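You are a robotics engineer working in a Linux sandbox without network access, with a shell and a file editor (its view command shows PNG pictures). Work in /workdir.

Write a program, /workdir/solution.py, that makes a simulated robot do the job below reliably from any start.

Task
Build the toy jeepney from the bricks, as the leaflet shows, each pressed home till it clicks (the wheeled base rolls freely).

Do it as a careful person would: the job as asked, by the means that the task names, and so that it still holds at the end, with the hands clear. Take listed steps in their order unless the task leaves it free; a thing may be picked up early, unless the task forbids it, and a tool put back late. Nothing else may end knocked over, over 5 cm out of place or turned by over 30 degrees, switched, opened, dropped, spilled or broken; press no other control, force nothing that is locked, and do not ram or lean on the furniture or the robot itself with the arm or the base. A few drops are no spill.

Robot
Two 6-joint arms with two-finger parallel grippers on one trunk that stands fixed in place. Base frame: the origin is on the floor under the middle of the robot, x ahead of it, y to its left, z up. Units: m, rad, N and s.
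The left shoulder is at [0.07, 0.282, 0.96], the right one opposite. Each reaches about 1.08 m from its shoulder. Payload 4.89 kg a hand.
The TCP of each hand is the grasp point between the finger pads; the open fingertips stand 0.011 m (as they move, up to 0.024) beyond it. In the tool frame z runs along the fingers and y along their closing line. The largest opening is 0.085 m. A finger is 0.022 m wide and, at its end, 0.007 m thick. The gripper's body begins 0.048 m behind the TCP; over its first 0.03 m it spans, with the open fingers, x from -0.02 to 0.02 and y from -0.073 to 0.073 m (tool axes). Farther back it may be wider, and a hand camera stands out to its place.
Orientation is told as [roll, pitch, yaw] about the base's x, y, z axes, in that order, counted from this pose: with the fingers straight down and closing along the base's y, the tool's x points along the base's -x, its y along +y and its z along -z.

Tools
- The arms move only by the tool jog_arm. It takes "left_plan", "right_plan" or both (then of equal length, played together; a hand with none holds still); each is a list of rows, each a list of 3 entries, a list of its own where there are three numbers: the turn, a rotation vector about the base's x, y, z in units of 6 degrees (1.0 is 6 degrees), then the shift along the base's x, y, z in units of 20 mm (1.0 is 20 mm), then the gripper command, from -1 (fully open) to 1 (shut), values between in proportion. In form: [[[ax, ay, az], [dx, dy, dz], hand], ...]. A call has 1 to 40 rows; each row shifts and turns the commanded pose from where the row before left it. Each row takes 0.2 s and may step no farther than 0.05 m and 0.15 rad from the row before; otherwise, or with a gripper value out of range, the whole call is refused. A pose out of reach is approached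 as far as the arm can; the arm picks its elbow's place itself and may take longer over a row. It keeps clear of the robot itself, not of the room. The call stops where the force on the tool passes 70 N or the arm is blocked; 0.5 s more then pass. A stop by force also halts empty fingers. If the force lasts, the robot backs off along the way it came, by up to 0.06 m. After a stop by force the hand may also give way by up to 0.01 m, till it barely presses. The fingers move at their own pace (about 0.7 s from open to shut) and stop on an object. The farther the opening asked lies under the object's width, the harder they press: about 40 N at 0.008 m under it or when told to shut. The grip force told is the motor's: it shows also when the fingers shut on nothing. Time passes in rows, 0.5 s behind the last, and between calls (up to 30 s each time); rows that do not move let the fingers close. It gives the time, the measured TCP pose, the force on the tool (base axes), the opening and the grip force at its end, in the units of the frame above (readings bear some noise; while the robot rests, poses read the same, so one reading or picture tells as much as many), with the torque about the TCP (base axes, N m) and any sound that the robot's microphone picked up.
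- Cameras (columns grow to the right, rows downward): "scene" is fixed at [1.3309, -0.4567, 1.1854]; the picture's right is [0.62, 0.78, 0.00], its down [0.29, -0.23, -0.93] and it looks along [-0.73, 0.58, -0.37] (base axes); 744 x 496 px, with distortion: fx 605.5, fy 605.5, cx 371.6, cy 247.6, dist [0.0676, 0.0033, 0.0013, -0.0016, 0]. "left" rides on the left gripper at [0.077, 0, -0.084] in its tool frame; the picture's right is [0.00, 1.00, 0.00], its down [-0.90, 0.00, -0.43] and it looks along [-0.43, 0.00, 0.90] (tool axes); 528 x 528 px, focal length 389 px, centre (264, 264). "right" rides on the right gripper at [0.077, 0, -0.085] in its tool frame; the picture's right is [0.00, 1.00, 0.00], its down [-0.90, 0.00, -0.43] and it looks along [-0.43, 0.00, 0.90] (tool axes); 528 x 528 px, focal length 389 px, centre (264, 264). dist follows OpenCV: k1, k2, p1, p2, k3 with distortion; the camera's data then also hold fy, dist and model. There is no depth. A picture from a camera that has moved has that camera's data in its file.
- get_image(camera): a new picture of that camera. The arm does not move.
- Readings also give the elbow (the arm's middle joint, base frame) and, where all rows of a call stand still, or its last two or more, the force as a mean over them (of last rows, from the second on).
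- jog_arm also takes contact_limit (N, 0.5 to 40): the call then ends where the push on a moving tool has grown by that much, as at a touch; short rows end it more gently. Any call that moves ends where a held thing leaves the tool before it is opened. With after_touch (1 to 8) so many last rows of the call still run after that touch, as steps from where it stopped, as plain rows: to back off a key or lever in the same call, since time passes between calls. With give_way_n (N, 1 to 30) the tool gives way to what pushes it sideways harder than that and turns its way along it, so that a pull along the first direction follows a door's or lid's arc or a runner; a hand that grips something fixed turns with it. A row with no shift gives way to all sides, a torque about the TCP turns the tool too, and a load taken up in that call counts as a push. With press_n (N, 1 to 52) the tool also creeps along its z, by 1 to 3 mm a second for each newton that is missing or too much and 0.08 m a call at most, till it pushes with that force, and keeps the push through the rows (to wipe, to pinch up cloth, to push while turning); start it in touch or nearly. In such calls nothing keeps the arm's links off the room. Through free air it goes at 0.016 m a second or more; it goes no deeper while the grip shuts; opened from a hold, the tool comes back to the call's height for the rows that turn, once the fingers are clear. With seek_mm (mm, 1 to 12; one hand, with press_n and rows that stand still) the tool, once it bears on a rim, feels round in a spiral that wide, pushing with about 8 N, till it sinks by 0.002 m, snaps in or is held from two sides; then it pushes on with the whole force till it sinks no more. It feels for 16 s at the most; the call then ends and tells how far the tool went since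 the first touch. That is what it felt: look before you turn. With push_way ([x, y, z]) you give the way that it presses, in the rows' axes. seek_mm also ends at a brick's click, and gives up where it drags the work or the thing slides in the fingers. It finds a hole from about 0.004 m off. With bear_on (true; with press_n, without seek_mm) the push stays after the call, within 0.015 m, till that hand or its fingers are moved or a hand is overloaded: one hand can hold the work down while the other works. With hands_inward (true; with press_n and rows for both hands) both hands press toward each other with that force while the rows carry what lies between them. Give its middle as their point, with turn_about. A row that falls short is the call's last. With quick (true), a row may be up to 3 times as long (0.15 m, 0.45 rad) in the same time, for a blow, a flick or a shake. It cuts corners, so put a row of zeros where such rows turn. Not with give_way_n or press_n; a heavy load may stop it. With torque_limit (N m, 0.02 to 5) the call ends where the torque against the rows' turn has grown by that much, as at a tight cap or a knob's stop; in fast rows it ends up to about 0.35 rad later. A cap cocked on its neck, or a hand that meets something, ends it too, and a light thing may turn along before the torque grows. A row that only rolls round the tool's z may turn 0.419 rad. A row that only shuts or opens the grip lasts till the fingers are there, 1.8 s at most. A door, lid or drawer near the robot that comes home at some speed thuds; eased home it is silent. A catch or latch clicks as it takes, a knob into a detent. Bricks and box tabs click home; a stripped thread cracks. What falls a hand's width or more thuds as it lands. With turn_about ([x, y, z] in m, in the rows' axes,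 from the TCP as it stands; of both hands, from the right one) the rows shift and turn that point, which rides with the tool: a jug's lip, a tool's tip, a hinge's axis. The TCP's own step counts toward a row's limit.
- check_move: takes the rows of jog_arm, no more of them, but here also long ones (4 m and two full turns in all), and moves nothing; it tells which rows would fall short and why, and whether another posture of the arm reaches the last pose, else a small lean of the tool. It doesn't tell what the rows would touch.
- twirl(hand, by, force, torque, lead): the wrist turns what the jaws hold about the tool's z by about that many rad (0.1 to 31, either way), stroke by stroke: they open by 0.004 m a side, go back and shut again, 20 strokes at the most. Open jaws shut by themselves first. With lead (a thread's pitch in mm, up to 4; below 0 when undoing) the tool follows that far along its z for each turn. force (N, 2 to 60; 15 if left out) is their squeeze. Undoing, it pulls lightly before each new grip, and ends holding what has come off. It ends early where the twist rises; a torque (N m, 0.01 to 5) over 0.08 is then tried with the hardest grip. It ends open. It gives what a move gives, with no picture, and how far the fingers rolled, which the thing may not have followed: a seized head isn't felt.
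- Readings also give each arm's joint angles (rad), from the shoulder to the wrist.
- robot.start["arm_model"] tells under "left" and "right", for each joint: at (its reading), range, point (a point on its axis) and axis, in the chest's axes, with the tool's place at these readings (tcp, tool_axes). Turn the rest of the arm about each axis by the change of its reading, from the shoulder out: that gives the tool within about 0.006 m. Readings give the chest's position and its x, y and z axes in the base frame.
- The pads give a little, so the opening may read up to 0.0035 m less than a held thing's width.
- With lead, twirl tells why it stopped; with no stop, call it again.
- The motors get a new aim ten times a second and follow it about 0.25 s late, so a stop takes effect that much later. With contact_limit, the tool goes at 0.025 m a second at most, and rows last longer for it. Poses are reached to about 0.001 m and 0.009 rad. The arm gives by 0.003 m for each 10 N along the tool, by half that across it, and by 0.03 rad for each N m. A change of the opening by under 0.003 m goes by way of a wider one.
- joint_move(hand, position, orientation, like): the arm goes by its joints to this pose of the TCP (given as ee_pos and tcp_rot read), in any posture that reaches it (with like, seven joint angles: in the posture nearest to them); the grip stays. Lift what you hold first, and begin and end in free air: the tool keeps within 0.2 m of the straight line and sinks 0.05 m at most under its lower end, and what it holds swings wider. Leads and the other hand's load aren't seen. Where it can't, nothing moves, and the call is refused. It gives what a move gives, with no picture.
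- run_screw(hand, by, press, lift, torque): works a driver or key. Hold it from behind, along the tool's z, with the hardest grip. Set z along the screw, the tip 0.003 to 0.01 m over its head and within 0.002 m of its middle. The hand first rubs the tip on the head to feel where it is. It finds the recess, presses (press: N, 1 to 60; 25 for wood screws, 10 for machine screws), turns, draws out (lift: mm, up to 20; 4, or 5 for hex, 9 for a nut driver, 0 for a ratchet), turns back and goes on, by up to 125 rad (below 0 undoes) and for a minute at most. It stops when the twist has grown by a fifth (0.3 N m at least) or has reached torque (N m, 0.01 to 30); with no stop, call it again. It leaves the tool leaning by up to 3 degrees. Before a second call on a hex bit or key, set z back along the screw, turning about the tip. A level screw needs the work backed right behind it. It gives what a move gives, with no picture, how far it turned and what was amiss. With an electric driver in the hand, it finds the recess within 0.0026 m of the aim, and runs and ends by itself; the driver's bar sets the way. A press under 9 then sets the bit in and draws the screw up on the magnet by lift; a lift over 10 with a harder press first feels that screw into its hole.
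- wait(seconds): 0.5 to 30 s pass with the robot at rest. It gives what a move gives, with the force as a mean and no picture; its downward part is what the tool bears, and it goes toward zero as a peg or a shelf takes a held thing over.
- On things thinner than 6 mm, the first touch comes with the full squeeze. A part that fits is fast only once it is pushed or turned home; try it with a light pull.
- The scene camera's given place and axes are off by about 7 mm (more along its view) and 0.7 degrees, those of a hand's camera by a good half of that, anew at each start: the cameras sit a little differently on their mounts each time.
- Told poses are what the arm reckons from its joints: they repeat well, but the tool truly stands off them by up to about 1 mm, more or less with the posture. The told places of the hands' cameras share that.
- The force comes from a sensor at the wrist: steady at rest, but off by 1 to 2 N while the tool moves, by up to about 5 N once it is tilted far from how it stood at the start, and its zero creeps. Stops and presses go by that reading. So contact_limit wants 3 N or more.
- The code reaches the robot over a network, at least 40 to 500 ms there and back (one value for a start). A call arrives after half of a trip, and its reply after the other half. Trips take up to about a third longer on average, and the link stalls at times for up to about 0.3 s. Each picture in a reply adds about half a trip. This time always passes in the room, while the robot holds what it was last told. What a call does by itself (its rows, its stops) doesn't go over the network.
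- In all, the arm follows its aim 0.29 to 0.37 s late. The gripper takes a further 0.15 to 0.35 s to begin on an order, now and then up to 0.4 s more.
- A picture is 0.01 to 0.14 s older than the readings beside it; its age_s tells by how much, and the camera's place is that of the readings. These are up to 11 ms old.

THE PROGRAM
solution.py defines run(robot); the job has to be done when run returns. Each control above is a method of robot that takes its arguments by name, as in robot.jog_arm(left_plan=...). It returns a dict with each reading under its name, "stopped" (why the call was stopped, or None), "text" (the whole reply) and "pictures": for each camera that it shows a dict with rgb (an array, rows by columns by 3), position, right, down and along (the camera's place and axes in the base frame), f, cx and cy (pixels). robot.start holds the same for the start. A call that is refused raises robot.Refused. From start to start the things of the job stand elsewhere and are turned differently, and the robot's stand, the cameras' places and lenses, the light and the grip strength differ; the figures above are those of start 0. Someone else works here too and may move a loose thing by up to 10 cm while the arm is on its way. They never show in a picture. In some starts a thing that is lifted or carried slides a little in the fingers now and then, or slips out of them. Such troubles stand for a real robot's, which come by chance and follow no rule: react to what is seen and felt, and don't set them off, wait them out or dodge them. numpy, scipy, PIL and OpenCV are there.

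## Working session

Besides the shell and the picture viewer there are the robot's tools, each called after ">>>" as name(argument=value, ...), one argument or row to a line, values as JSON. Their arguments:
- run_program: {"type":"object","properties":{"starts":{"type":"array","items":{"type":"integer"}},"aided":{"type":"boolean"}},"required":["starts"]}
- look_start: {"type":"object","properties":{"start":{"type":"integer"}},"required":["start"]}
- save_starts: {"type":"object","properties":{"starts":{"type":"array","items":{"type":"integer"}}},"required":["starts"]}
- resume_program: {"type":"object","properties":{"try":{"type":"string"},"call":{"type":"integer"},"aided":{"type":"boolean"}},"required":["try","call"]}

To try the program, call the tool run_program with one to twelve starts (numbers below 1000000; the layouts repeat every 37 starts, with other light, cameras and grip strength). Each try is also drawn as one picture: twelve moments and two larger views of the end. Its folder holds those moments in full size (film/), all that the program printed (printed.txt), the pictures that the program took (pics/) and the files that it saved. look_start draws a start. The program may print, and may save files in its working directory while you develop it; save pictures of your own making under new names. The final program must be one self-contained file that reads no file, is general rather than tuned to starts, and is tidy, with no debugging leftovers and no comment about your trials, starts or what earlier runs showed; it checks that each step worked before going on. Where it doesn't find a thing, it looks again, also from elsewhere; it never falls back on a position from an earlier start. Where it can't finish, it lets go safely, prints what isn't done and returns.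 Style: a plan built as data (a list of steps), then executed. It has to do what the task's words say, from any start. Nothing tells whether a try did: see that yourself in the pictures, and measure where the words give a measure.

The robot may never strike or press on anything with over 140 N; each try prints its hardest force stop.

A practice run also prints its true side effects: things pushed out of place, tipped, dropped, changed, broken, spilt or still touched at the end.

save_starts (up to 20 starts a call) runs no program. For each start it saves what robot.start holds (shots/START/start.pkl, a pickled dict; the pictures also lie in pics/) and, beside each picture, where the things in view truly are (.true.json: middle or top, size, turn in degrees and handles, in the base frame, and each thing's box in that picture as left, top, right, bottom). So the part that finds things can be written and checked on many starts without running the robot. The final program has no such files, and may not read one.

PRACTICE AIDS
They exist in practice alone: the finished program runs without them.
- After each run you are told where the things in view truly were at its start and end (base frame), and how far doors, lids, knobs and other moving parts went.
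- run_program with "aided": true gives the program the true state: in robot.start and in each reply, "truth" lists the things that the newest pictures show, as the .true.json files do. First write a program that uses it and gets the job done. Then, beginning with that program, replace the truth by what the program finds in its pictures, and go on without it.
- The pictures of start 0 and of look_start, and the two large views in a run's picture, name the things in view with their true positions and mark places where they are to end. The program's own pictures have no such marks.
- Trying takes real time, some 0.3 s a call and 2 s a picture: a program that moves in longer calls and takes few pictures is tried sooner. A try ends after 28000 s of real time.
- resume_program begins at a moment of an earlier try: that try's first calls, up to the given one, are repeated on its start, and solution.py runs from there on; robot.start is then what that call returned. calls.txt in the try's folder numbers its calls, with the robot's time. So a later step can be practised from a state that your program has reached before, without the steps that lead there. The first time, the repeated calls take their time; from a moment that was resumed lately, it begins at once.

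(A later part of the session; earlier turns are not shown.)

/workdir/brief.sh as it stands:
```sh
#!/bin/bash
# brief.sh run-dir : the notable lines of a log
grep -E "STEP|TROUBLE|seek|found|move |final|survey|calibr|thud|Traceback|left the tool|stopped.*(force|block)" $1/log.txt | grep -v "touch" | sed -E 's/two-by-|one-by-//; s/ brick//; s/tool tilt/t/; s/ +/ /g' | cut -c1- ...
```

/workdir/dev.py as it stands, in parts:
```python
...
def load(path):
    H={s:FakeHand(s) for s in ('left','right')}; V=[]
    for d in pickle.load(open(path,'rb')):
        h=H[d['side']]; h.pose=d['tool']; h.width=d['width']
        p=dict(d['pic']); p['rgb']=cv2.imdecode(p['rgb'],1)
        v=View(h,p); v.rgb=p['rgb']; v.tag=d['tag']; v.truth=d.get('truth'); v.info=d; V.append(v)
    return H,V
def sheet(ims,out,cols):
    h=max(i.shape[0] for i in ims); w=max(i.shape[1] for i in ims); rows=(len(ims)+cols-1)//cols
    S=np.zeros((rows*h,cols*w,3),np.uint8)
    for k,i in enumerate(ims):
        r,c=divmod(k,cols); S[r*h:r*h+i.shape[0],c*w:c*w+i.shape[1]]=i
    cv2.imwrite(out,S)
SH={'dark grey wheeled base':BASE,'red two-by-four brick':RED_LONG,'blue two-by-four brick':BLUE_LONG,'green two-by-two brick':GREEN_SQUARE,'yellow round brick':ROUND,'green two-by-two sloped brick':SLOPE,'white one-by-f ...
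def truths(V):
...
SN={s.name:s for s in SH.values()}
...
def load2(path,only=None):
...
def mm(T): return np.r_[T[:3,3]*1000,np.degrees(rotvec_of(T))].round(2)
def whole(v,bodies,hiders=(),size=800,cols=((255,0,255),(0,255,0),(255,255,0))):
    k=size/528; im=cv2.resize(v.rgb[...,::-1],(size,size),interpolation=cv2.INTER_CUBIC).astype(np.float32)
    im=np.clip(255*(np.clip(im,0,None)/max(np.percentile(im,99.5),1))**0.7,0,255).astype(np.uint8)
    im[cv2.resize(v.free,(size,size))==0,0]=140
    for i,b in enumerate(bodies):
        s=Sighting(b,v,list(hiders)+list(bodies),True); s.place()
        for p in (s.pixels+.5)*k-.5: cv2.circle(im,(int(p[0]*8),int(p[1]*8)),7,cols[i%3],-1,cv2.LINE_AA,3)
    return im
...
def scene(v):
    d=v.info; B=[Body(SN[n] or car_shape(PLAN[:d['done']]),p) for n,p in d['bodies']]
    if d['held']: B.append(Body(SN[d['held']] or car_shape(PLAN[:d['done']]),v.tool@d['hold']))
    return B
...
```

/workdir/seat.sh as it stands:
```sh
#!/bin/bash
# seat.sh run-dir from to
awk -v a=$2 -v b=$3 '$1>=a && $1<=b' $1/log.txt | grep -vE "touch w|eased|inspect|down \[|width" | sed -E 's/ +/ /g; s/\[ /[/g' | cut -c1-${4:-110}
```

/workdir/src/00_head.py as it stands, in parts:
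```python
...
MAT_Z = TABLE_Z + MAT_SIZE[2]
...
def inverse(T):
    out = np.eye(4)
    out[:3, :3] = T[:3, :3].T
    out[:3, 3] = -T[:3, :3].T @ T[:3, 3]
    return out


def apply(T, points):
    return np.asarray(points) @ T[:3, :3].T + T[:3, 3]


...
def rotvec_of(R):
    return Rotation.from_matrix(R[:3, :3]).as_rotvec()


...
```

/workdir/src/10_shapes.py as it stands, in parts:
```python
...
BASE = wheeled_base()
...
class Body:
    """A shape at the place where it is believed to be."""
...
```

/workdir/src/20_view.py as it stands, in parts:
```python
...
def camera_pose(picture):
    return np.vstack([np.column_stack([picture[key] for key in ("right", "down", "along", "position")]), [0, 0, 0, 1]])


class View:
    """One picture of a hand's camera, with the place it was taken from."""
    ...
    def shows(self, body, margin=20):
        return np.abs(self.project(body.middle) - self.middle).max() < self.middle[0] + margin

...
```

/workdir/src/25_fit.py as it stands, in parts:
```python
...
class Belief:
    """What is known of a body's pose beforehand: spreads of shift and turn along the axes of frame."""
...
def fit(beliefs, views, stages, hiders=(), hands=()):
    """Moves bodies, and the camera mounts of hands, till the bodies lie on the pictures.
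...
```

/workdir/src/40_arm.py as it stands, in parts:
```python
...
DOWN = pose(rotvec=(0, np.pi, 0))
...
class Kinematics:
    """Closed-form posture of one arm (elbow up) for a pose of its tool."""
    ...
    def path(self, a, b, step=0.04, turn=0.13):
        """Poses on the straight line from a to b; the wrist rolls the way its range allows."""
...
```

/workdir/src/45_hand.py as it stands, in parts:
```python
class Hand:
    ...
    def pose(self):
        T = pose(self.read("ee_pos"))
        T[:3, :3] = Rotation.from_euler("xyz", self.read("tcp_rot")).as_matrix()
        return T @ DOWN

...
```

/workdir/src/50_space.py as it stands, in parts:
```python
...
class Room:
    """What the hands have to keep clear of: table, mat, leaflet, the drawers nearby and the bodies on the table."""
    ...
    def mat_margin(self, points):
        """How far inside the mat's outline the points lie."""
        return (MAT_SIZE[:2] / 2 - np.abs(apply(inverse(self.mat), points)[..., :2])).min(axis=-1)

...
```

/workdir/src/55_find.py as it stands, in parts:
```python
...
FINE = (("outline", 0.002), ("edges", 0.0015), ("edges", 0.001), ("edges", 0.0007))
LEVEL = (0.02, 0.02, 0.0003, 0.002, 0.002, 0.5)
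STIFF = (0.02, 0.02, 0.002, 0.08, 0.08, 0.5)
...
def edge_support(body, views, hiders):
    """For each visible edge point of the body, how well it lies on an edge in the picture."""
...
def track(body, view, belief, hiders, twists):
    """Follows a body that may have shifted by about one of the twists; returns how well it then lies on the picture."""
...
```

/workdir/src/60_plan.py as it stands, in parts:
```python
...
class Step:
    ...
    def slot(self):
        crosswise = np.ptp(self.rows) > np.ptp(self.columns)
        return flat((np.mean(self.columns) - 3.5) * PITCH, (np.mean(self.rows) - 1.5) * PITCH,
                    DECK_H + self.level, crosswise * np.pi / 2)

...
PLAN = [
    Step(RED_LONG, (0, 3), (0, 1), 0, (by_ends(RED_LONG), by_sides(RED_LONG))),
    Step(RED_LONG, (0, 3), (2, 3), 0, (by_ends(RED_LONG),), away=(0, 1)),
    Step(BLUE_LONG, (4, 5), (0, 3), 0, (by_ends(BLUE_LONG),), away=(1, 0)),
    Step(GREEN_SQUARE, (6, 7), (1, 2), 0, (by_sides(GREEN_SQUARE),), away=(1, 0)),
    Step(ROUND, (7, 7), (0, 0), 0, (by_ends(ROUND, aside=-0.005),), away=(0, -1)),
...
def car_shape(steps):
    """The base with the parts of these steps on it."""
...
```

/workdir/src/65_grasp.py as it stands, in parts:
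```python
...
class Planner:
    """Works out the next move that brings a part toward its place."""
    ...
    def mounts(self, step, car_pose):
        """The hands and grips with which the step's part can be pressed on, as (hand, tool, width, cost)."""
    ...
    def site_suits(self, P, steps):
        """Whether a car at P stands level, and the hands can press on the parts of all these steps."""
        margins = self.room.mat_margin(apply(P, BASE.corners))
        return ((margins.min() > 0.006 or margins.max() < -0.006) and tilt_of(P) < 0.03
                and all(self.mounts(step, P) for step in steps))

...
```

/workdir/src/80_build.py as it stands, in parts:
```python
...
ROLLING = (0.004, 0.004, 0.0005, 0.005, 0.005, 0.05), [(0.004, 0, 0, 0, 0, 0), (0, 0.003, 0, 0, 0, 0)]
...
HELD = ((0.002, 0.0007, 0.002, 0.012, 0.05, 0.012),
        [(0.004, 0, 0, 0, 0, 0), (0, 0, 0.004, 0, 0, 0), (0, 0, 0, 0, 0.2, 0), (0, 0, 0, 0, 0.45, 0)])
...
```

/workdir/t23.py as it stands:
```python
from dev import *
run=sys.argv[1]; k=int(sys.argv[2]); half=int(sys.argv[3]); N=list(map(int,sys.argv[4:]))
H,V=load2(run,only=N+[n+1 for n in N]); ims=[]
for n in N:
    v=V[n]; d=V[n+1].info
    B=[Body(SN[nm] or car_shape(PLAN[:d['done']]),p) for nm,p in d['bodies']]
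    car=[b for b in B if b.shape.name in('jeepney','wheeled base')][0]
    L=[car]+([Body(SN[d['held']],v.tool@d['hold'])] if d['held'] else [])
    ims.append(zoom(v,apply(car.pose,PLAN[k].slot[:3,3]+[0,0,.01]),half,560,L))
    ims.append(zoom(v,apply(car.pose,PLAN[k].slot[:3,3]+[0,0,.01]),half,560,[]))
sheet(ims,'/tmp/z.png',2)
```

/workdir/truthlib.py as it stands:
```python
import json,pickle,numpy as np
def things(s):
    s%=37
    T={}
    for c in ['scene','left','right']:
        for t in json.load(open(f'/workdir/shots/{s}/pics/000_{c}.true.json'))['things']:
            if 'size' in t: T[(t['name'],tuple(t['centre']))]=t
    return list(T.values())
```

View /tmp/z.png

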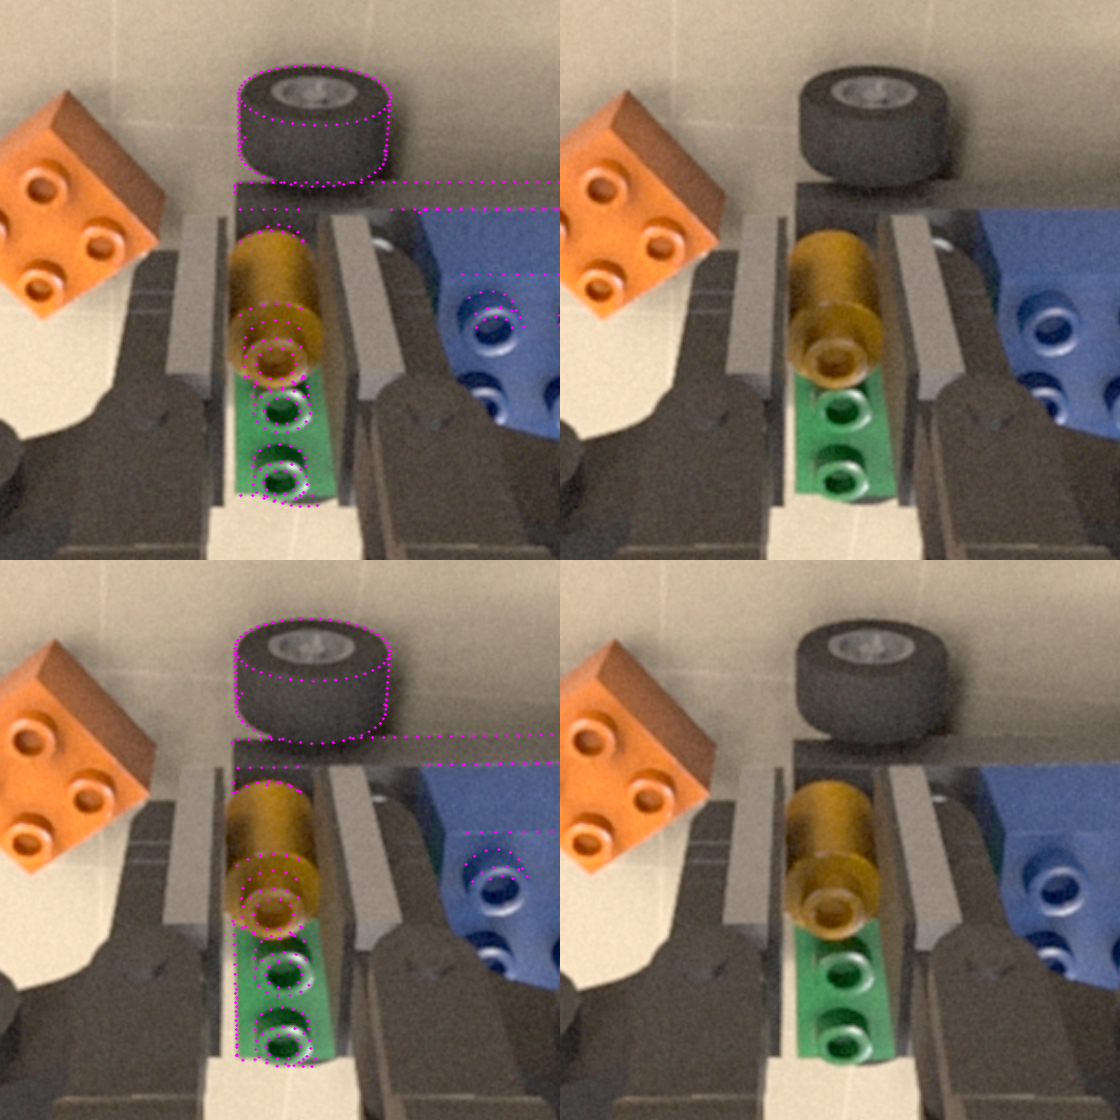

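```bash
cd /workdir; cat > t24.py <<'E'
from dev import *
np.set_printoptions(precision=2)
for run in sys.argv[1:]:
  D=pickle.load(open(run+'/data.pkl','rb')); print(run)
  for i,d in list(enumerate(D))[:130:5]:
    tool=camera_pose(d['pic'])@inverse(d['told_mount'])
    print(i,d['side'][0],'pos',d['tool'][:3,3],'rot',np.degrees(rotvec_of(d['tool']@inverse(DOWN))).round(0),'base',(tool-d['tool'])[:3,3]*1000,'tool',mm(inverse(d['tool'])@tool))
  print(D[0]['told_mount'].round(5))
E
python3 t24.py runs/017_start19
```

```text
runs/017_start19
0 r pos [ 0.5  -0.05  1.1 ] rot [-0.  0. 30.] base [0.14 0.77 0.55] tool [-0.5   0.59 -0.55 -0.12 -0.06 -0.01]
5 l pos [0.41 0.2  1.  ] rot [ -2.  -3. -72.] base [0.2  0.46 0.19] tool [ 0.36  0.34 -0.21  0.08  0.05 -0.01]
10 r pos [ 0.79 -0.3   1.  ] rot [ 0. -4. 10.] base [0.55 0.25 0.6 ] tool [-0.62  0.16 -0.56 -0.05 -0.08  0.05]
15 r pos [ 0.6  -0.04  0.83] rot [-11. -34. -36.] base [-0.83  0.83  0.45] tool [ 0.68  0.17 -1.04  0.01 -0.05  0.02]
20 l pos [0.62 0.07 0.82] rot [  4.  -3. 105.] base [-0.38 -0.35  0.19] tool [ 0.22  0.46 -0.2   0.11 -0.07  0.04]
25 r pos [ 0.63 -0.1   0.79] rot [ -0.  -0. -41.] base [-0.27  0.16  0.15] tool [ 0.31 -0.06 -0.15 -0.02 -0.03  0.02]
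30 r pos [ 0.84 -0.18  0.82] rot [ -2.  -4. -50.] base [-0.12  0.1   0.27] tool [ 0.14 -0.03 -0.27 -0.01  0.02  0.06]
35 r pos [ 0.6  -0.08  0.79] rot [  0.  -0. -41.] base [-0.4   0.1   0.35] tool [ 0.37 -0.19 -0.35  0.09 -0.05 -0.02]
40 r pos [ 0.79 -0.03  0.82] rot [ 2. -3. 62.] base [0.42 0.7  0.48] tool [-0.85 -0.04 -0.42 -0.03 -0.03  0.06]
45 r pos [ 0.65 -0.05  0.79] rot [   1.   -0. -131.] base [-0.77  0.42  0.05] tool [-0.19 -0.86 -0.06 -0.01 -0.03  0.01]
50 r pos [ 0.65 -0.05  0.79] rot [   1.    0. -131.] base [-0.6  0.9  0.4] tool [ 0.29 -1.04 -0.4   0.02 -0.02 -0.06]
55 r pos [ 0.65 -0.05  0.79] rot [   3.    1. -131.] base [-0.73  0.55  0.46] tool [-0.04 -0.91 -0.47 -0.03 -0.09  0.05]
60 r pos [ 0.49 -0.19  0.81] rot [  -4.   -3. -108.] base [-0.74  0.6   0.42] tool [ 0.32 -0.89 -0.44  0.04 -0.04 -0.04]
65 r pos [ 0.67 -0.03  0.8 ] rot [   0.   -1. -131.] base [-0.68  0.66  0.44] tool [ 0.06 -0.94 -0.45  0.07 -0.1  -0.01]
70 r pos [ 0.56 -0.15  0.81] rot [-0. -0. 30.] base [0.25 0.52 0.33] tool [-0.47  0.32 -0.33 -0.1  -0.06  0.06]
75 r pos [ 0.7  -0.04  0.8 ] rot [  0.   0. 139.] base [-0.39  1.41  0.28] tool [-1.21 -0.82 -0.28  0.02 -0.1   0.03]
80 r pos [ 0.69 -0.04  0.8 ] rot [ -1.  -0. 142.] base [-0.11  1.25  0.54] tool [-0.85 -0.91 -0.54  0.05 -0.11  0.01]
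85 r pos [ 0.69 -0.04  0.8 ] rot [ -1.   0. 145.] base [-0.19  1.1   0.27] tool [-0.79 -0.79 -0.28  0.03 -0.15  0.01]
90 r pos [ 0.55 -0.13  0.82] rot [  5.  -2. 132.] base [-0.28  0.91  0.39] tool [-0.89 -0.4  -0.32 -0.02 -0.05  0.03]
95 r pos [ 0.69 -0.04  0.8 ] rot [ -0.   0. 147.] base [-0.38  1.28  0.45] tool [-1.02 -0.86 -0.45  0.02 -0.15  0.06]
100 r pos [ 0.68 -0.04  0.8 ] rot [ -1.   0. 149.] base [-0.37  1.39  0.39] tool [-1.04 -0.99 -0.41  0.07 -0.11  0.07]
105 r pos [ 0.67 -0.03  0.8 ] rot [ -1.  -0. 151.] base [-0.26  1.3   0.28] tool [-0.85 -1.02 -0.28 -0.01 -0.04  0.05]
110 r pos [ 0.63 -0.07  0.84] rot [ 1. -4. 31.] base [0.27 0.4  0.2 ] tool [-0.45  0.2  -0.17 -0.02 -0.1   0.02]
115 r pos [ 0.56 -0.14  0.81] rot [ 0.  0. 48.] base [ 0.6   0.75 -0.  ] tool [-0.96  0.05  0.   -0.06 -0.11 -0.06]
120 r pos [ 0.67 -0.04  0.8 ] rot [  0.   0. 155.] base [-0.42  1.3   0.34] tool [-0.93 -1.   -0.35  0.01 -0.11 -0.01]
125 r pos [ 0.66 -0.04  0.8 ] rot [ -0.   0. 157.] base [-0.36  1.3   0.47] tool [-0.84 -1.05 -0.47 -0.02 -0.13 -0.01]
[[ 0.   -0.9  -0.43  0.08]
 [ 1.    0.    0.    0.  ]
 [ 0.   -0.43  0.9  -0.08]
 [ 0.    0.    0.    1.  ]]
```

```bash
cd /workdir; cat > t25.py <<'E'
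from dev import *
np.set_printoptions(precision=2)
for run in sys.argv[1:]:
  if not os.path.exists(run+'/room.pkl'): continue
  D=pickle.load(open(run+'/data.pkl','rb')); R=pickle.load(open(run+'/room.pkl','rb'))
  # model of the difference: base constant + tool constant
  for side in ('left','right'):
    L=[d for d in D if d['side']==side]
    A=np.vstack([np.c_[np.eye(3),d['tool'][:3,:3]] for d in L]); b=np.concatenate([((camera_pose(d['pic'])@inverse(d['told_mount']))-d['tool'])[:3,3] for d in L])*1000
    x=np.linalg.lstsq(A,b,rcond=1e-2)[0]; print(run,side,len(L),'base',x[:3],'tool',x[3:],'resid',(A@x-b).reshape(-1,3).std(axis=0))
  first=next(i for i,d in enumerate(D) if len(d['bodies'])>1)
  for variant in (0,1):
    H,V=load2(run,only=range(first)); V=V[4:first]
    if variant:
      for v in V: v.tool=v.info['tool']; v.told=v.tool@v.hand.told_mount
    B=[Body(SN[n],p.copy(),s) for n,p,s in R['bodies'] if s>1.35 or n=='wheeled base']
    for _ in range(2): fit({b:Belief(b.pose,LEVEL if np.abs(b.pose[2,:3]).max()>.9999 else STIFF) for b in B},V,FINE,B,list(H.values()))
    print('  variant',variant,'support %.3f'%np.concatenate([edge_support(b,V,B) for b in B]).mean(),[mm(h.mount) for h in H.values()])
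E
python3 t25.py runs/017_start{0,5,6,19,11}
```

```text
runs/017_start0 left 184 base [ 0.29  0.17 -1.01] tool [ 0.06  0.01 -1.07] resid [0.16 0.15 0.16]
runs/017_start0 right 19 base [-0.54 -0.32 -0.99] tool [-0.57  0.49 -1.26] resid [0.25 0.15 0.17]
  variant 0 support 0.719 [array([-4.34, -0.02,  3.08, -0.08, -0.17,  0.43]), array([ 1.92,  3.82,  2.47,  0.15, -0.24,  0.02])]
  variant 1 support 0.757 [array([-3.91,  0.02,  3.35, -0.17, -0.21,  0.27]), array([ 2.28,  4.13,  2.56,  0.25, -0.3 , -0.07])]
runs/017_start5 left 250 base [-0.39 -0.11 -1.16] tool [-0.57  0.17 -0.99] resid [0.16 0.16 0.15]
runs/017_start5 right 26 base [ 0.64  0.42 -1.32] tool [ 0.64 -0.33 -1.46] resid [0.12 0.17 0.16]
  variant 0 support 0.738 [array([-0.21, -1.71,  3.81, -0.3 , -0.1 ,  0.25]), array([-1.43,  0.33, 11.86,  0.37,  0.19,  0.04])]
  variant 1 support 0.788 [array([-0.21, -0.31,  3.56,  0.04, -0.14,  0.  ]), array([-1.61,  1.27, 11.43,  0.38,  0.29,  0.05])]
runs/017_start6 left 196 base [ 0.15  0.21 -1.06] tool [ 0.   -0.39 -1.27] resid [0.17 0.16 0.17]
runs/017_start6 right 26 base [-0.09 -0.68 -1.04] tool [-0.15  0.9  -1.09] resid [0.19 0.14 0.16]
  variant 0 support 0.688 [array([-4.24,  1.7 , -1.83,  0.15, -0.61,  0.03]), array([-0.98, -0.9 , -1.53,  0.06,  0.27,  0.02])]
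  variant 1 support 0.732 [array([-4.89,  2.57, -1.51,  0.22, -0.31,  0.05]), array([-1.31, -0.93, -1.97,  0.02,  0.26,  0.05])]
runs/017_start19 left 48 base [-0.03 -0.31 -0.56] tool [ 0.15  0.39 -0.63] resid [0.2  0.15 0.15]
runs/017_start19 right 278 base [-0.21  0.63 -0.87] tool [-0.41 -0.5  -1.18] resid [0.14 0.16 0.17]
  variant 0 support 0.705 [array([-5.36, -0.21, -3.1 ,  0.02, -0.01,  0.12]), array([ 1.54,  4.23,  2.51, -0.09, -0.21,  0.06])]
  variant 1 support 0.683 [array([-5.53, -0.09, -4.12, -0.16, -0.03,  0.14]), array([ 2.25,  4.41,  2.  , -0.04, -0.32,  0.03])]
runs/017_start11 left 90 base [ 0.18  0.3  -0.83] tool [ 0.04 -0.51 -0.85] resid [0.16 0.16 0.21]
runs/017_start11 right 46 base [ 0.23 -0.53 -0.9 ] tool [-0.03  0.32 -0.92] resid [0.14 0.18 0.19]
  variant 0 support 0.711 [array([ 3.04,  1.09,  3.45, -0.23,  0.08,  0.58]), array([-2.47,  1.32,  4.17, -0.14, -0.38,  0.14])]
  variant 1 support 0.721 [array([ 3.41,  1.48,  3.16, -0.16, -0.02,  0.42]), array([-2.95,  1.38,  3.91, -0.08, -0.42,  0.13])]
```

```bash
cd /workdir; ./seat.sh runs/017_start0 590 622 130; echo ......; ./seat.sh runs/017_start0 965 1100 130
```

```text
 596 press 9 [-1.8 1.2 7.7] 0 sunk 0.2
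 598 press 18 [-3.8 1.9 15.9] 0 sunk 0.4
 600 press 30 [-7.2 2.6 27.9] 0 sunk 0.5
 604 track 107 jeepney 0.75 [-0.8 -0.4 -0. -0. -0. -0.1] 
 604 track 107 brick 0.73 [-0.2 -1.1 3.5 0.2 -0.6 0.3] 
 604 offset [0.7 -0.7 3.5 0.2 -0.5 0.3] side 0.8 high 3.5
 612 press 9 [-1.1 0.5 8.1] 0 sunk 0.3
 614 press 18 [-4.3 1.6 16.2] 0 sunk 0.5
 616 press 30 [-6.7 2.4 28.1] 0 sunk 0.9
 620 track 108 jeepney 0.76 [-0.6 -0.1 -0.1 -0. 0. -0.1] 
 620 track 108 brick 0.76 [-0.1 -0.6 3.2 0.1 -0.2 0.2] 
 620 offset [0.4 -0.5 3.3 0.1 -0.2 0.3] side 0.6 high 3.3
 620 TROUBLE the green sloped brick did not go home
......
 969 lined up [0.4, -0.09, 0.0] tol 0.50
 976 track 159 plate 0.72 [-0.1 0.2 -0.1 -0.1 0.1 -0.1] 
 980 track 160 plate 0.70 [-0.1 -0. -0. -0.1 -0. -0. ] err [0.4 0.4 0.9] tilt 0
 980 track 160 jeepney 0.71 [0.1 0.3 -0.1 0.1 -0. 0. ] 
 985 track 161 plate 0.70 [0. -0. 0. -0. -0. 0.] 
 985 track 161 jeepney 0.74 [0. 0.1 0. 0.1 -0. -0. ] 
 987 lined up [0.03, 0.17, -0.0] tol 0.28
 989 track 162 plate 0.70 [-0.1 0. -0.1 0. 0.1 0. ] err [0.2 0.6 -0.2] tilt 0
 989 track 162 jeepney 0.75 [0.4 -0.2 -0.1 -0.1 -0. 0.1] 
 989 offset [-0.1 0.1 3.2 0.2 0.2 -0.1] side 0.2 high 3.2
 993 press 9 [-2.2 1.6 7.9] 0 sunk 0.7
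 995 press 18 [-4. 2. 16.4] 0 sunk 1.0
 997 > heard: click w 25.2
 997 press 24 [-5.6 2.3 20.9] 1 sunk 3.6
 1001 track 163 jeepney 0.29 [-0. -2.1 0. 0.1 0.1 -0.3] err [-0.5 1.8 -33.5] tilt 1
 1001 TROUBLE the yellow two-by-six plate did not go home
 1018 seek jeepney [0.6 0.1 0.8]
 1036 found [('jeepney', 1.55, 'err [0.5 0.8 -0.3] tilt 0')]
 1071 offset [0.1 0.1 0. -0.4 -0.3 -0.2] side 0.3 high 0.0
 1075 track 173 jeepney 0.75 [0.2 0.4 0.4 0.2 0. -0.1] 
 1075 track 173 plate 0.78 [0.2 0.2 0.3 0.5 0.1 -0. ] 
 1075 offset [0.1 0.2 -0.2 -0.1 -0.3 -0.2] side 0.4 high -0.2
 1075 STEP 12 orange two-by-two brick
 1083 offset [155.4 117.6 -97.5 -0.3 -0.1 -60. ] side 165.4 high -97.5
 1090 move jeepney right [621.6 111.8 728.8 0. 0. 59.7] tool tilt 0
```

```bash
cd /workdir; cat > t26.py <<'E'
from dev import *
run=sys.argv[1]; N=list(map(int,sys.argv[2:]))
H,V=load2(run,only=N); ims=[]
for n in N:
    v=V[n]; B=scene(v); B=[b for b in B if v.shows(b,60)]
    ims.append(whole(v,B,size=600))
sheet(ims,'/tmp/z.png',2)
E
python3 t26.py runs/017_start0 162 163; ./seat.sh runs/017_start0 1083 1240 130 | grep -v "track.*brick" | head -40; cat t18.py | head -30
```

```text
 1083 offset [155.4 117.6 -97.5 -0.3 -0.1 -60. ] side 165.4 high -97.5
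 1090 move jeepney right [621.6 111.8 728.8 0. 0. 59.7] tool tilt 0
 1110 track 178 jeepney 0.76 [-0.7 0.3 0.3 0. -0.1 -0.1] 
 1122 track 179 jeepney 0.68 [0.1 -0.4 -1.1 -0.1 -0. -0.2] err [-1. 0.2 0.7] tilt 0
 1136 track 180 jeepney 0.66 [0. 0. -0.1 0. -0. -0. ] err [-0.5 0.1 0.8] tilt 0
 1186 offset [111.5 89.4 -96.6 -0.2 -0.1 -60. ] side 121.5 high -96.6
 1186 move orange two-by-two brick left direct tool tilt 0
 1202 track 187 jeepney 0.67 [0.1 0.5 0.1 0. -0. -0. ] err [-0.4 1.1 0.3] tilt 0
 1213 track 188 jeepney 0.70 [0. -0.3 0.1 -0. -0. 0. ] err [-0.1 0.9 0.4] tilt 0
 1225 lined up [0.08, 0.3, 0.0] tol 0.39
 1226 track 189 jeepney 0.70 [0.2 -0.2 -0.1 -0. 0. 0. ] 
 1226 offset [0. 0. 3.3 -0.1 0.3 0.2] side 0.1 high 3.3
 1230 press 9 [-2.2 1.5 7.9] 0 sunk 0.4
 1232 press 18 [-2.7 2. 14.2] 0 sunk 3.2
 1233 > heard: click w 31.6
 1233 press 24 [-4.8 2.6 22.6] 1 sunk 3.4
 1238 track 190 jeepney 0.71 [0.5 -0.2 0.2 -0. -0. 0.2] 
 1238 offset [-0. -0.1 -0. -0.4 -0. 0.1] side 0.1 high -0.0
 1238 STEP 13 red one-by-two brick
__name__='x'; exec(open('t16.py').read())
mats=pickle.load(open('mats.pkl','rb')); mats[27]=flat(.7867,.0644,TABLE_Z,-.783); mats[25]=flat(.66,.05,TABLE_Z,0)
def layout(s):
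    mat=mats[s]; T=things(s); L=[t for t in T if 'leaf' in t['name']]
    lf=flat(*L[0]['centre'][:2],TABLE_Z,np.radians(L[0]['yaw']))@flat(0,-.096) if L else mat@flat(.02,.185)
    room=Room(mat,lf); B=[]
    for t in T:
        if t['name'] in SH:
            b=tbody(t)
            if t['tilt']>60: b.pose=b.pose@pose(rotvec=(np.pi/2,0,0))
            b.pose=shifted(b.pose,np.r_[t['centre'][:2]-b.middle[:2],0]); c=apply(b.pose,b.shape.corners)
            b.pose[2,3]+=(MAT_Z if room.mat_margin(c).max()>-.002 else TABLE_Z)-c[:,2].min(); B.append(b)
    return mat,lf,B
if len(sys.argv)>1:
  for s in [int(a) for a in sys.argv[1:]]:
    mat,lf,B=layout(s); print(s,simulate(planner_for(s,mat,lf,B)),flush=True)
```

View /tmp/z.png

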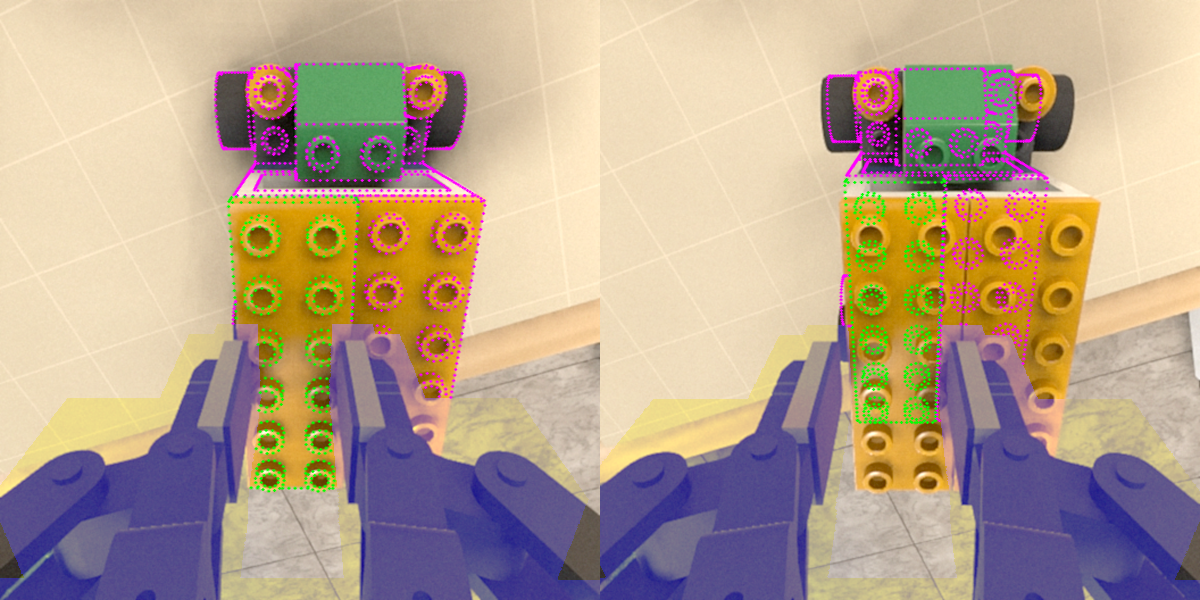

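```bash
cd /workdir; for r in 014_start2 014_start4 017_start5 017_start6 017_start0; do echo == $r; awk '/STEP 10/{p=1} /STEP 12/{p=0} p' runs/$r/log.txt | grep -E "STEP|press [0-9]|offset|TROUBLE|jeepney 0.[0-4]|width|thud" | grep -v "high -9[0-9]" | sed -E 's/ +/ /g; s/\[ /[/g' | cut -c1-75 | awk '/press/{printf " P%s:%s",$3,($(NF-2)>0?"click":$NF); next} {printf "\n%s",$0}'; echo; done
```

```text
== 014_start2

 881 STEP 10 yellow two-by-six plate
 913 width 25.2 of 25.2 40.6
 927 offset [0. 0.1 3.3 0.3 -0. 0. ] side 0.1 high 3.4 P9:0 P18:1
 936 offset [-0. 0. -0. -0. 0.1 0. ] side 0.0 high 0.1
 936 STEP 11 yellow two-by-six plate
 954 width 0.0 of 25.2 30.9
 954 TROUBLE the fingers did not close on the yellow two-by-six plate
 992 width 25.2 of 25.2 40.9
 1007 offset [-0.1 -0.1 3.5 0.2 0.1 -0. ] side 0.1 high 3.7 P9:0 P18:0 P24:0
 1019 offset [-0.3 0.3 1. -0.2 0.8 -0.2] side 0.4 high 1.7 P9:0 P18:1
 1035 offset [0. 0.2 -0.1 0.4 -0. -0.1] side 0.2 high 0.0
== 014_start4

 897 STEP 10 yellow two-by-six plate
 924 width 31.6 of 31.5 19.9
 958 width 0.0 of 25.2 10.6
 958 TROUBLE the fingers did not close on the yellow two-by-six plate
 1005 width 25.2 of 25.2 19.5
 1019 offset [-0.1 -0. 3. 0. 0.2 0. ] side 0.2 high 3.1 P12:0
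 1027 offset [0. 0.1 2.5 -0.6 -0.1 -0. ] side 0.1 high 2.8 P9:click P18:0 P27:click
 1043 offset [0. 0.1 -0.2 0.2 -0.1 -0. ] side 0.1 high -0.1
 1043 STEP 11 yellow two-by-six plate
 1062 width 0.0 of 25.2 10.8
 1062 TROUBLE the fingers did not close on the yellow two-by-six plate
 1097 width 0.9 of 25.2 3.1
 1097 TROUBLE the fingers did not close on the yellow two-by-six plate
 1135 width 25.2 of 25.2 20.1
 1149 offset [0.1 -0.1 3.5 -0.2 -0.1 0. ] side 0.1 high 3.6 P12:click
 1157 offset [0. -0.1 2.7 1.4 -0. 0.1] side 0.1 high 3.1 P9:0 P18:0 P27:1
 1174 offset [-0.1 0. -0.1 0.3 0.1 0. ] side 0.1 high 0.0
== 017_start5

 886 STEP 10 yellow two-by-six plate
 893 offset [-105.4 -57.5 -89.2 -0.2 -0.3 -142.5] side 124.8 high -89.2
 909 width 25.2 of 25.2 29.0
 921 offset [-0.2 -0.4 4. -0.1 -0.2 -0.2] side 0.6 high 4.0 P9:0.4 P17:0.8
 926 offset [-0.2 -0.5 3.3 0.1 -1. -0.2] side 0.6 high 3.3
 930 offset [0. -0.1 3.1 0.2 -0.9 0.1] side 0.1 high 3.1 P9:0.1 P18:1.5 P27:2.7 P36:3.1 P45:click
 948 offset [0. -0.1 0.1 0.1 0.1 0.1] side 0.2 high 0.1
 948 STEP 11 yellow two-by-six plate
 955 offset [145.5 82.3 -89.7 -0.2 -0.1 -95.8] side 204.1 high -89.7
 971 width 25.2 of 25.2 28.4
 986 offset [-0. 0. 3.2 -0. -0.3 -0. ] side 0.0 high 3.2 P9:0.2 P17:3.0
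 995 track 184 jeepney 0.25 [0.1 0.4 0.1 0. -0. -0.5] err [-1.7 -1.1 -37.6]
 995 TROUBLE the yellow two-by-six plate did not go home
 1080 offset [0.1 0. 0.1 0. 0.4 179.7] side 0.3 high 0.1
 1082 offset [0. 0.2 -0.1 -0. 0.3 179.8] side 0.4 high -0.1
== 017_start6

 1063 STEP 10 yellow two-by-six plate
 1082 offset [-158.5 -58.3 -89.1 0.2 0.4 158.8] side 167.4 high -89.1
 1103 width 25.3 of 25.2 24.0
 1126 offset [0.1 0.5 4.5 0.2 0.2 -0.1] side 0.6 high 4.5
 1132 offset [0.2 0.3 4.4 -0.3 0.2 -0.2] side 0.4 high 4.4 P9:0.5 P14:1.3
 1138 offset [0.3 -0. 3.2 -0.6 0.1 0. ] side 0.3 high 3.2
 1144 offset [0. 0. 2.8 -0.8 0. 0. ] side 0.0 high 2.8 P9:0.3 P18:2.5 P27:3.1 P36:click
 1163 offset [-0.1 -0.1 -0.1 -0.1 0.1 0.2] side 0.2 high -0.1
 1163 STEP 11 yellow two-by-six plate
 1171 offset [-129.4 128.2 -88.6 0.2 0.1 41.7] side 164.0 high -88.6
 1189 width 25.3 of 25.2 23.1
 1216 offset [0.1 0. 3.2 -0. -0.2 0. ] side 0.1 high 3.2 P9:0.4 P14:1.0
 1222 offset [0.1 -0.1 2.1 0. -0.5 0. ] side 0.2 high 2.1
 1228 offset [0.1 0.1 2.1 0.2 -0.5 0. ] side 0.2 high 2.1 P9:0.7 P18:1.8 P27:1.9 P36:2.1 P45:2.4
 1254 offset [0.1 0.1 0.3 2.4 -0.5 -0.2] side 0.3 high 0.3 P9:0.1 P18:0.2 P27:click
 1271 offset [0.1 0.1 -0.1 0.3 -0.1 -0.1] side 0.2 high -0.1
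== 017_start0

 885 STEP 10 yellow two-by-six plate
 912 width 25.2 of 25.2 40.0
 936 offset [-0.2 -0. 3. -0.1 0.2 0.1] side 0.3 high 3.0 P9:0.2 P18:3.2 P24:click
 947 offset [-0.2 -0.1 -0.5 -0.3 0.1 0. ] side 0.2 high -0.5
 947 STEP 11 yellow two-by-six plate
 974 width 25.2 of 25.2 39.5
 989 offset [-0.1 0.1 3.2 0.2 0.2 -0.1] side 0.2 high 3.2 P9:0.7 P18:1.0 P24:click
 1001 track 163 jeepney 0.29 [-0. -2.1 0. 0.1 0.1 -0.3] err [-0.5 1.8 -33.5
 1001 TROUBLE the yellow two-by-six plate did not go home
 1071 offset [0.1 0.1 0. -0.4 -0.3 -0.2] side 0.3 high 0.0
 1075 offset [0.1 0.2 -0.2 -0.1 -0.3 -0.2] side 0.4 high -0.2
```

```bash
cd /workdir; cat >> dev.py <<'E'
class PlanHand:
    def __init__(s,side,start): s.side=side; s.arm=Kinematics(start,side)
def state(run,n):
    D=pickle.load(open(run+'/data.pkl','rb')); R=pickle.load(open(run+'/room.pkl','rb')); d=D[n]
    room=Room(R['mat'],R['leaflet']); room.bodies=[Body(SN[nm] or car_shape(PLAN[:d['done']]),p) for nm,p in d['bodies']]
    car=[b for b in room.bodies if b.shape.name in('jeepney','wheeled base')][0]
    return Planner(room,[PlanHand(s,R['start']) for s in ('left','right')],car),d['done']
E
cat > t27.py <<'E'
from dev import *
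for run,n in (('runs/017_start0',175),('runs/017_start0',176),('runs/017_start5',196),('runs/017_start5',197)):
    P,k=state(run,n); print(k,mm(P.car.pose),P.site_suits(P.car.pose,PLAN[k:]),P.room.mat_margin(apply(P.car.pose,BASE.corners)).min(),[len(P.mounts(s,P.car.pose)) for s in PLAN[k:]],[(b.shape.name,b.middle) for b in P.room.bodies])
E
python3 t27.py; ./brief.sh runs/017_start5 | tail -22
```

```text
12 [624.15  60.88 729.55   0.32   0.12  59.72] False -0.008494293560141697 [7, 4] [('red one-by-two brick', array([0.447, 0.259, 0.738])), ('orange two-by-two brick', array([0.583, 0.228, 0.739])), ('jeepney', array([0.624, 0.061, 0.778]))]
12 [624.15  60.88 729.55   0.32   0.12  59.72] False -0.008494293560141697 [7, 4] [('red one-by-two brick', array([0.447, 0.259, 0.738])), ('jeepney', array([0.624, 0.061, 0.778])), ('orange two-by-two brick', array([0.585, 0.227, 0.738]))]
11 [673.5  252.74 728.39  -0.02   0.09 171.77] False 0.005029716741220963 [1, 3, 1] [('red one-by-two brick', array([0.38 , 0.237, 0.729])), ('orange two-by-two brick', array([0.802, 0.066, 0.738])), ('jeepney', array([0.673, 0.253, 0.776]))]
11 [673.5  252.74 728.39  -0.02   0.09 171.77] False 0.005029716741220963 [1, 3, 1] [('red one-by-two brick', array([0.38 , 0.237, 0.729])), ('orange two-by-two brick', array([0.802, 0.066, 0.738])), ('jeepney', array([0.673, 0.253, 0.776])), ('yellow two-by-six plate', array([0.687, 0.234, 0.821]))]
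820 S9:
     827 move white window frame left [771.8 151.9 729. -0. -0. 75.2] t 25 [l]
886 S10: [l]
948 S11: [l]
     995 TROUBLE the yellow six plate did not go home
     1011 seek jeepney [0.7 0.2 0.8]
     1032 found [('jeepney', 1.53, 'err [-0.7 -0.3 -0.4] tilt 0')]
     1062 seek yellow six plate [0.7 0.2 0.8]
     1072 found [('yellow six plate', 1.75, 'err [-0.1 0.4 -0.4] tilt 0')]
1082 S12:
     1096 move jeepney left [671.9 192.2 728.8 -0. 0. 171.6] t 0 [l]
1184 S13: [r]
     1318 TROUBLE the red two did not go home
     1374 TROUBLE the red two did not go home
     1396 seek red two [0.7 0.2 0.8]
     1408 found [('red two', 1.13, 'err [-0.9 -1.1 -0.3] tilt 17'), ('red one-by-two brick', 1.17, 'err [-62.9 151.5 37. ] tilt 17')]
     1466 TROUBLE the red two did not go home
     1481 move red two left [581.5 231. 736.8 65.2 -75.3 -75.3] t 0
     1495 TROUBLE the red two is not seen in the fingers
     1535 seek red two [0.7 0.2 0.8]
     1547 found [('red two', 1.28, 'err [ 0.6 -0.4 -2.5] tilt 19'), ('red one-by-two brick', 1.1, 'err [-66.2 160.9 37.3] tilt 19')] [l]
     1598 final [0.65, 0.84, 0.87, 0.78, 0.6, 0.81, 0.77, 0.74, 0.8, 0.82, 0.86, 0.82, 0.82, 0.79, 0.82]
```

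```bash
cd /workdir; ./seat.sh runs/017_start5 1225 1380 120 | grep -v "lined up" | tail -62
```

```text
 1228 track 222 brick 0.58 [0. 0.1 -0.1 0.4 0. 0. ] err [0.6 0.6 -0.9] tilt 0
 1228 track 222 jeepney 0.68 [-0.2 -0.1 0.2 -0.1 0. 0. ] err [1.3 0.2 0.8] tilt 0
 1244 track 223 brick 0.58 [0. -0. -0. 0.1 -0. -0. ] err [0.2 0.2 -1.2] tilt 1
 1244 track 223 jeepney 0.66 [-0. 0.3 0. -0. -0. -0. ] err [1.3 -0.1 0.8] tilt 0
 1244 offset [-1.2 1.7 2.5 -0.3 -0.2 -0.3] side 1.8 high 2.5
 1254 track 224 brick 0.57 [0. -0. -0.1 0.1 -0. -0. ] err [0.2 0.2 -1.5] tilt 1
 1254 track 224 jeepney 0.65 [0. 0. -0.2 0. -0. 0. ] err [1.3 -0.1 0.6] tilt 0
 1268 track 225 brick 0.56 [-0. -0. -0. 0. 0. -0.] err [0. 0.3 -1.5] tilt 1
 1268 track 225 jeepney 0.68 [-0.4 0.2 -0. 0.1 0. -0. ] err [1.7 -0.3 0.6] tilt 0
 1268 offset [-0.4 1.3 2.4 -0. 0.3 0.2] side 1.3 high 2.4
 1278 track 226 brick 0.57 [0. -0. -0.1 0.1 -0. -0. ] err [-0.1 0.4 -1.3] tilt 1
 1278 track 226 jeepney 0.68 [0.1 -0. 0.1 0. 0. -0. ] err [1.6 -0.3 0.8] tilt 0
 1293 track 227 brick 0.57 [0. 0. -0. 0. -0. -0.] err [0.3 0.2 -1.6] tilt 1
 1293 track 227 jeepney 0.67 [-0.1 -0.3 -0. -0. -0. -0. ] err [1.7 0. 0.7] tilt 0
 1293 offset [-0.7 0.4 2.3 0.3 -0.1 0.1] side 0.7 high 2.3
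 1302 press 9 [-0.2 -0.9 8.2] 0 sunk -0.1
 1304 press 17 [-0.5 -3.1 15.6] 0 sunk -0.1
 1305 track 228 brick 0.57 [-0. -0. 0. -0. -0. -0.] err [0.5 0. -1.4] tilt 0
 1305 track 228 jeepney 0.67 [-1.3 0. 0.1 -0. 0. -0. ] err [2. 0.8 0.9] tilt 0
 1305 offset [-0.7 0.4 2.3 0.4 -0.1 0.1] side 0.8 high 2.3
 1318 track 229 jeepney 0.67 [0.3 0.1 -0.2 0.1 0. -0. ] err [1.7 -0.2 0.6] tilt 0
 1318 track 229 brick 0.28 [-0.1 1.2 -0.2 0.9 -0.2 0. ] err [-2. 0.4 0.1] tilt 17
 1318 TROUBLE the red one-by-two brick did not go home
 1358 offset [-0.1 0.1 2. -0.4 -27. -177.8] side 0.5 high 2.0
 1361 track 234 jeepney 0.80 [0.3 0.3 -0.4 0. 0. -0. ] 
 1361 track 234 brick 0.80 [-0.3 0.1 -0.1 -0.4 0.3 -0.1] 
 1361 offset [-0.1 0.3 2.4 0. -26.3 -177.9] side 0.6 high 2.4
 1369 press 9 [-1.3 -0.4 7. ] 0 sunk 0.4
 1370 press 18 [-0.6 0.6 15.8] 0 sunk 0.7
 1374 track 235 jeepney 0.79 [-1.7 -0.2 0.3 0. 0. -0. ] 
 1374 track 235 brick 0.43 [-0.3 0.5 3.3 -1.4 -0.1 0.1] err [-5.2 0.6 -0.1] tilt 17
 1374 TROUBLE the red one-by-two brick did not go home
```

```bash
cd /workdir; python3 t23.py runs/017_start5 13 110 227 229
```

```text
(no output)
```

View /tmp/z.png

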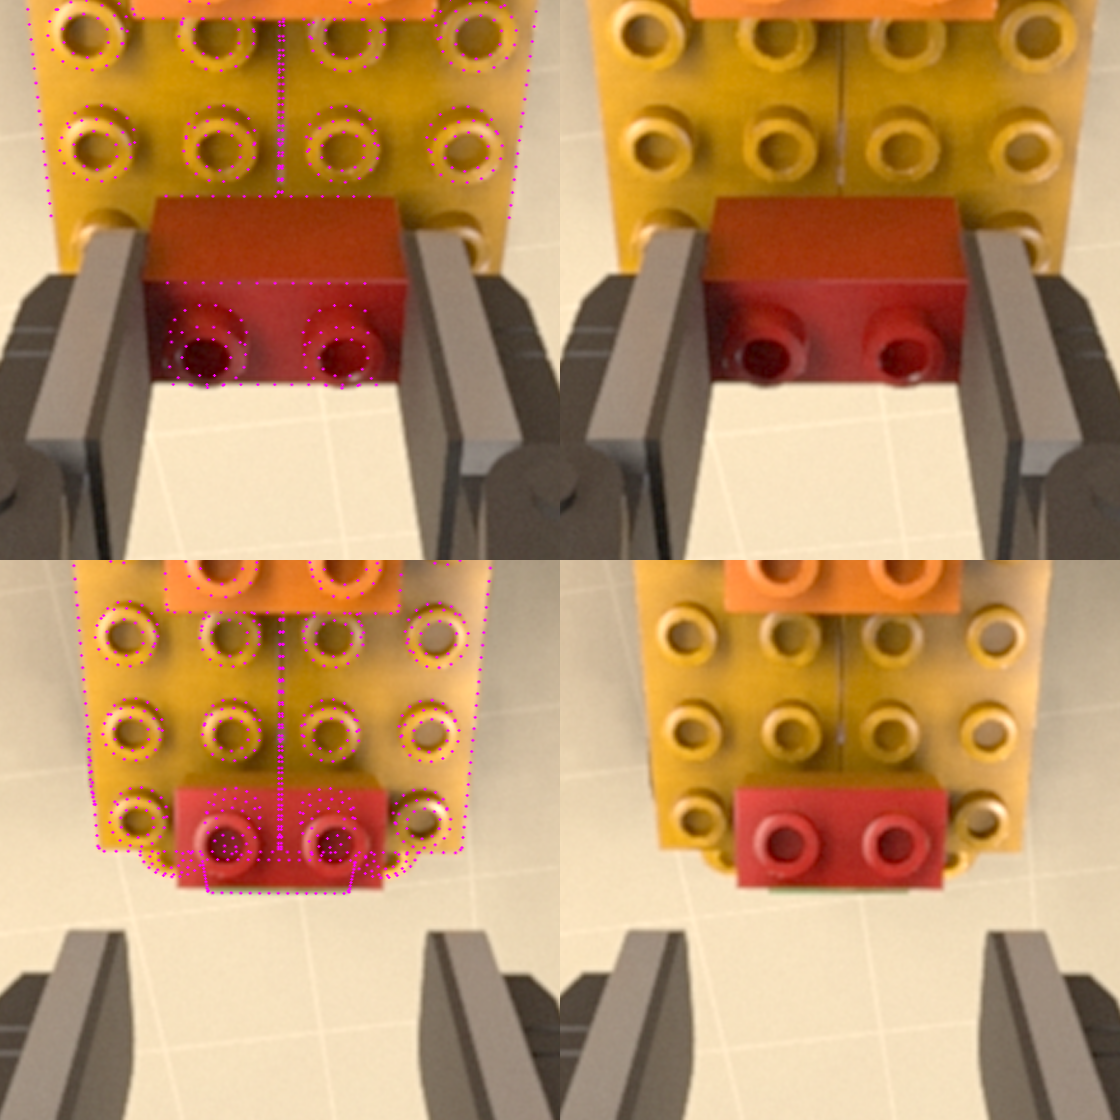

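```bash
cd /workdir; cat > t28.py <<'E'
from dev import *
np.set_printoptions(precision=1)
# for each hold: depth by pick geometry against depth by vision (variant 1), and the height at touch by either
for run in sys.argv[1:]:
  D=pickle.load(open(run+'/data.pkl','rb')); R=pickle.load(open(run+'/room.pkl','rb'))
  first=next(i for i,d in enumerate(D) if len(d['bodies'])>1)
  H,V=load2(run,only=range(first)); V=V[4:first]
  for v in V: v.tool=v.info['tool']; v.told=v.tool@v.hand.told_mount
  B=[Body(SN[n],p.copy(),s) for n,p,s in R['bodies'] if s>1.35 or n=='wheeled base']
  for _ in range(2): fit({b:Belief(b.pose,LEVEL if np.abs(b.pose[2,:3]).max()>.9999 else STIFF) for b in B},V,FINE,B,list(H.values()))
  print(run)
  for i,d in enumerate(D[:-1]):
    if d['held'] and D[i+1]['held'] and SN.get(d['held']) and SN[d['held']] is PLAN[d['done']].shape:
      step=PLAN[d['done']]; car=[Body(car_shape(PLAN[:d['done']]),p) for nm,p in D[i+1]['bodies'] if nm in('jeepney','wheeled base')][0]
      body=Body(step.shape,d['tool']@D[i+1]['hold'])
      if not D[i-1]['held']: nominal=d['hold']
      rel=inverse(car.pose@step.slot)@body.pose
      if np.linalg.norm(rel[:2,3])<.004 and rel[2,3]<.0052:
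        h=H[d['side']]; h.width=d['width']; p=dict(d['pic']); p['rgb']=cv2.imdecode(p['rgb'],1); v=View(h,p); v.tool=d['tool']; v.told=v.tool@h.told_mount
        for _ in range(3):
          s1=track(body,v,Belief(body.pose,HELD[0],v.tool),[car],HELD[1]); s2=track(car,v,Belief(car.pose,ROLLING[0],car.pose),[body],ROLLING[1])
        rel=inverse(car.pose@step.slot)@body.pose; hold=inverse(v.tool)@body.pose
        print(i,d['side'][0],'S%d'%d['done'],'sup %.2f %.2f'%(s1,s2),'off',mm(rel)[:3],'hold-nom',(hold-nominal)[:3,3]*1000,'car z %.1f'%((car.pose[2,3]-MAT_Z)*1000),'geo height %.1f'%(((v.tool@nominal)[2,3]-MAT_Z-step.slot[2,3])*1000))
E
python3 t28.py runs/017_start5 > /tmp/o5.txt & python3 t28.py runs/014_start4 > /tmp/o4.txt; wait; cat /tmp/o5.txt /tmp/o4.txt
```

```text
runs/017_start5
35 l S0 sup 0.86 0.76 off [ 0.  -0.1  3.4] hold-nom [-0.5 -0.1 -0.5] car z -0.1 geo height 2.7
55 l S1 sup 0.84 0.81 off [ 0.  -0.1  3.3] hold-nom [-0.8  0.  -0. ] car z 0.3 geo height 3.6
65 l S2 sup 0.88 0.85 off [0.  0.1 3.3] hold-nom [ 0.2 -0.   2.9] car z 0.2 geo height 6.3
118 l S5 sup 0.84 0.82 off [0.9 0.1 5. ] hold-nom [-0.1 -0.1 -1.3] car z 0.2 geo height 4.1
141 l S7 sup 0.78 0.78 off [ 0.9 -0.7  4.2] hold-nom [ 0.2 -0.  -1.1] car z 0.1 geo height 3.1
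142 l S7 sup 0.77 0.79 off [ 0.9 -0.6  4.1] hold-nom [ 0.2 -0.  -1.1] car z 0.2 geo height 3.0
143 l S7 sup 0.77 0.79 off [ 0.9 -0.6  4.1] hold-nom [ 0.3 -0.  -1.1] car z 0.1 geo height 2.9
173 l S10 sup 0.83 0.83 off [-0.2 -0.5  4. ] hold-nom [-0.7 -0.   0. ] car z 0.2 geo height 4.2
223 r S13 sup 0.58 0.66 off [-1.1  1.7  2.5] hold-nom [-0.7  0.1  4.6] car z 0.2 geo height 7.3
225 r S13 sup 0.57 0.68 off [-0.4  1.3  2.5] hold-nom [-0.7  0.1  4.7] car z 0.1 geo height 7.2
227 r S13 sup 0.57 0.67 off [-0.7  0.5  2.3] hold-nom [-0.7  0.1  4.7] car z -0.0 geo height 7.0
runs/014_start4
```

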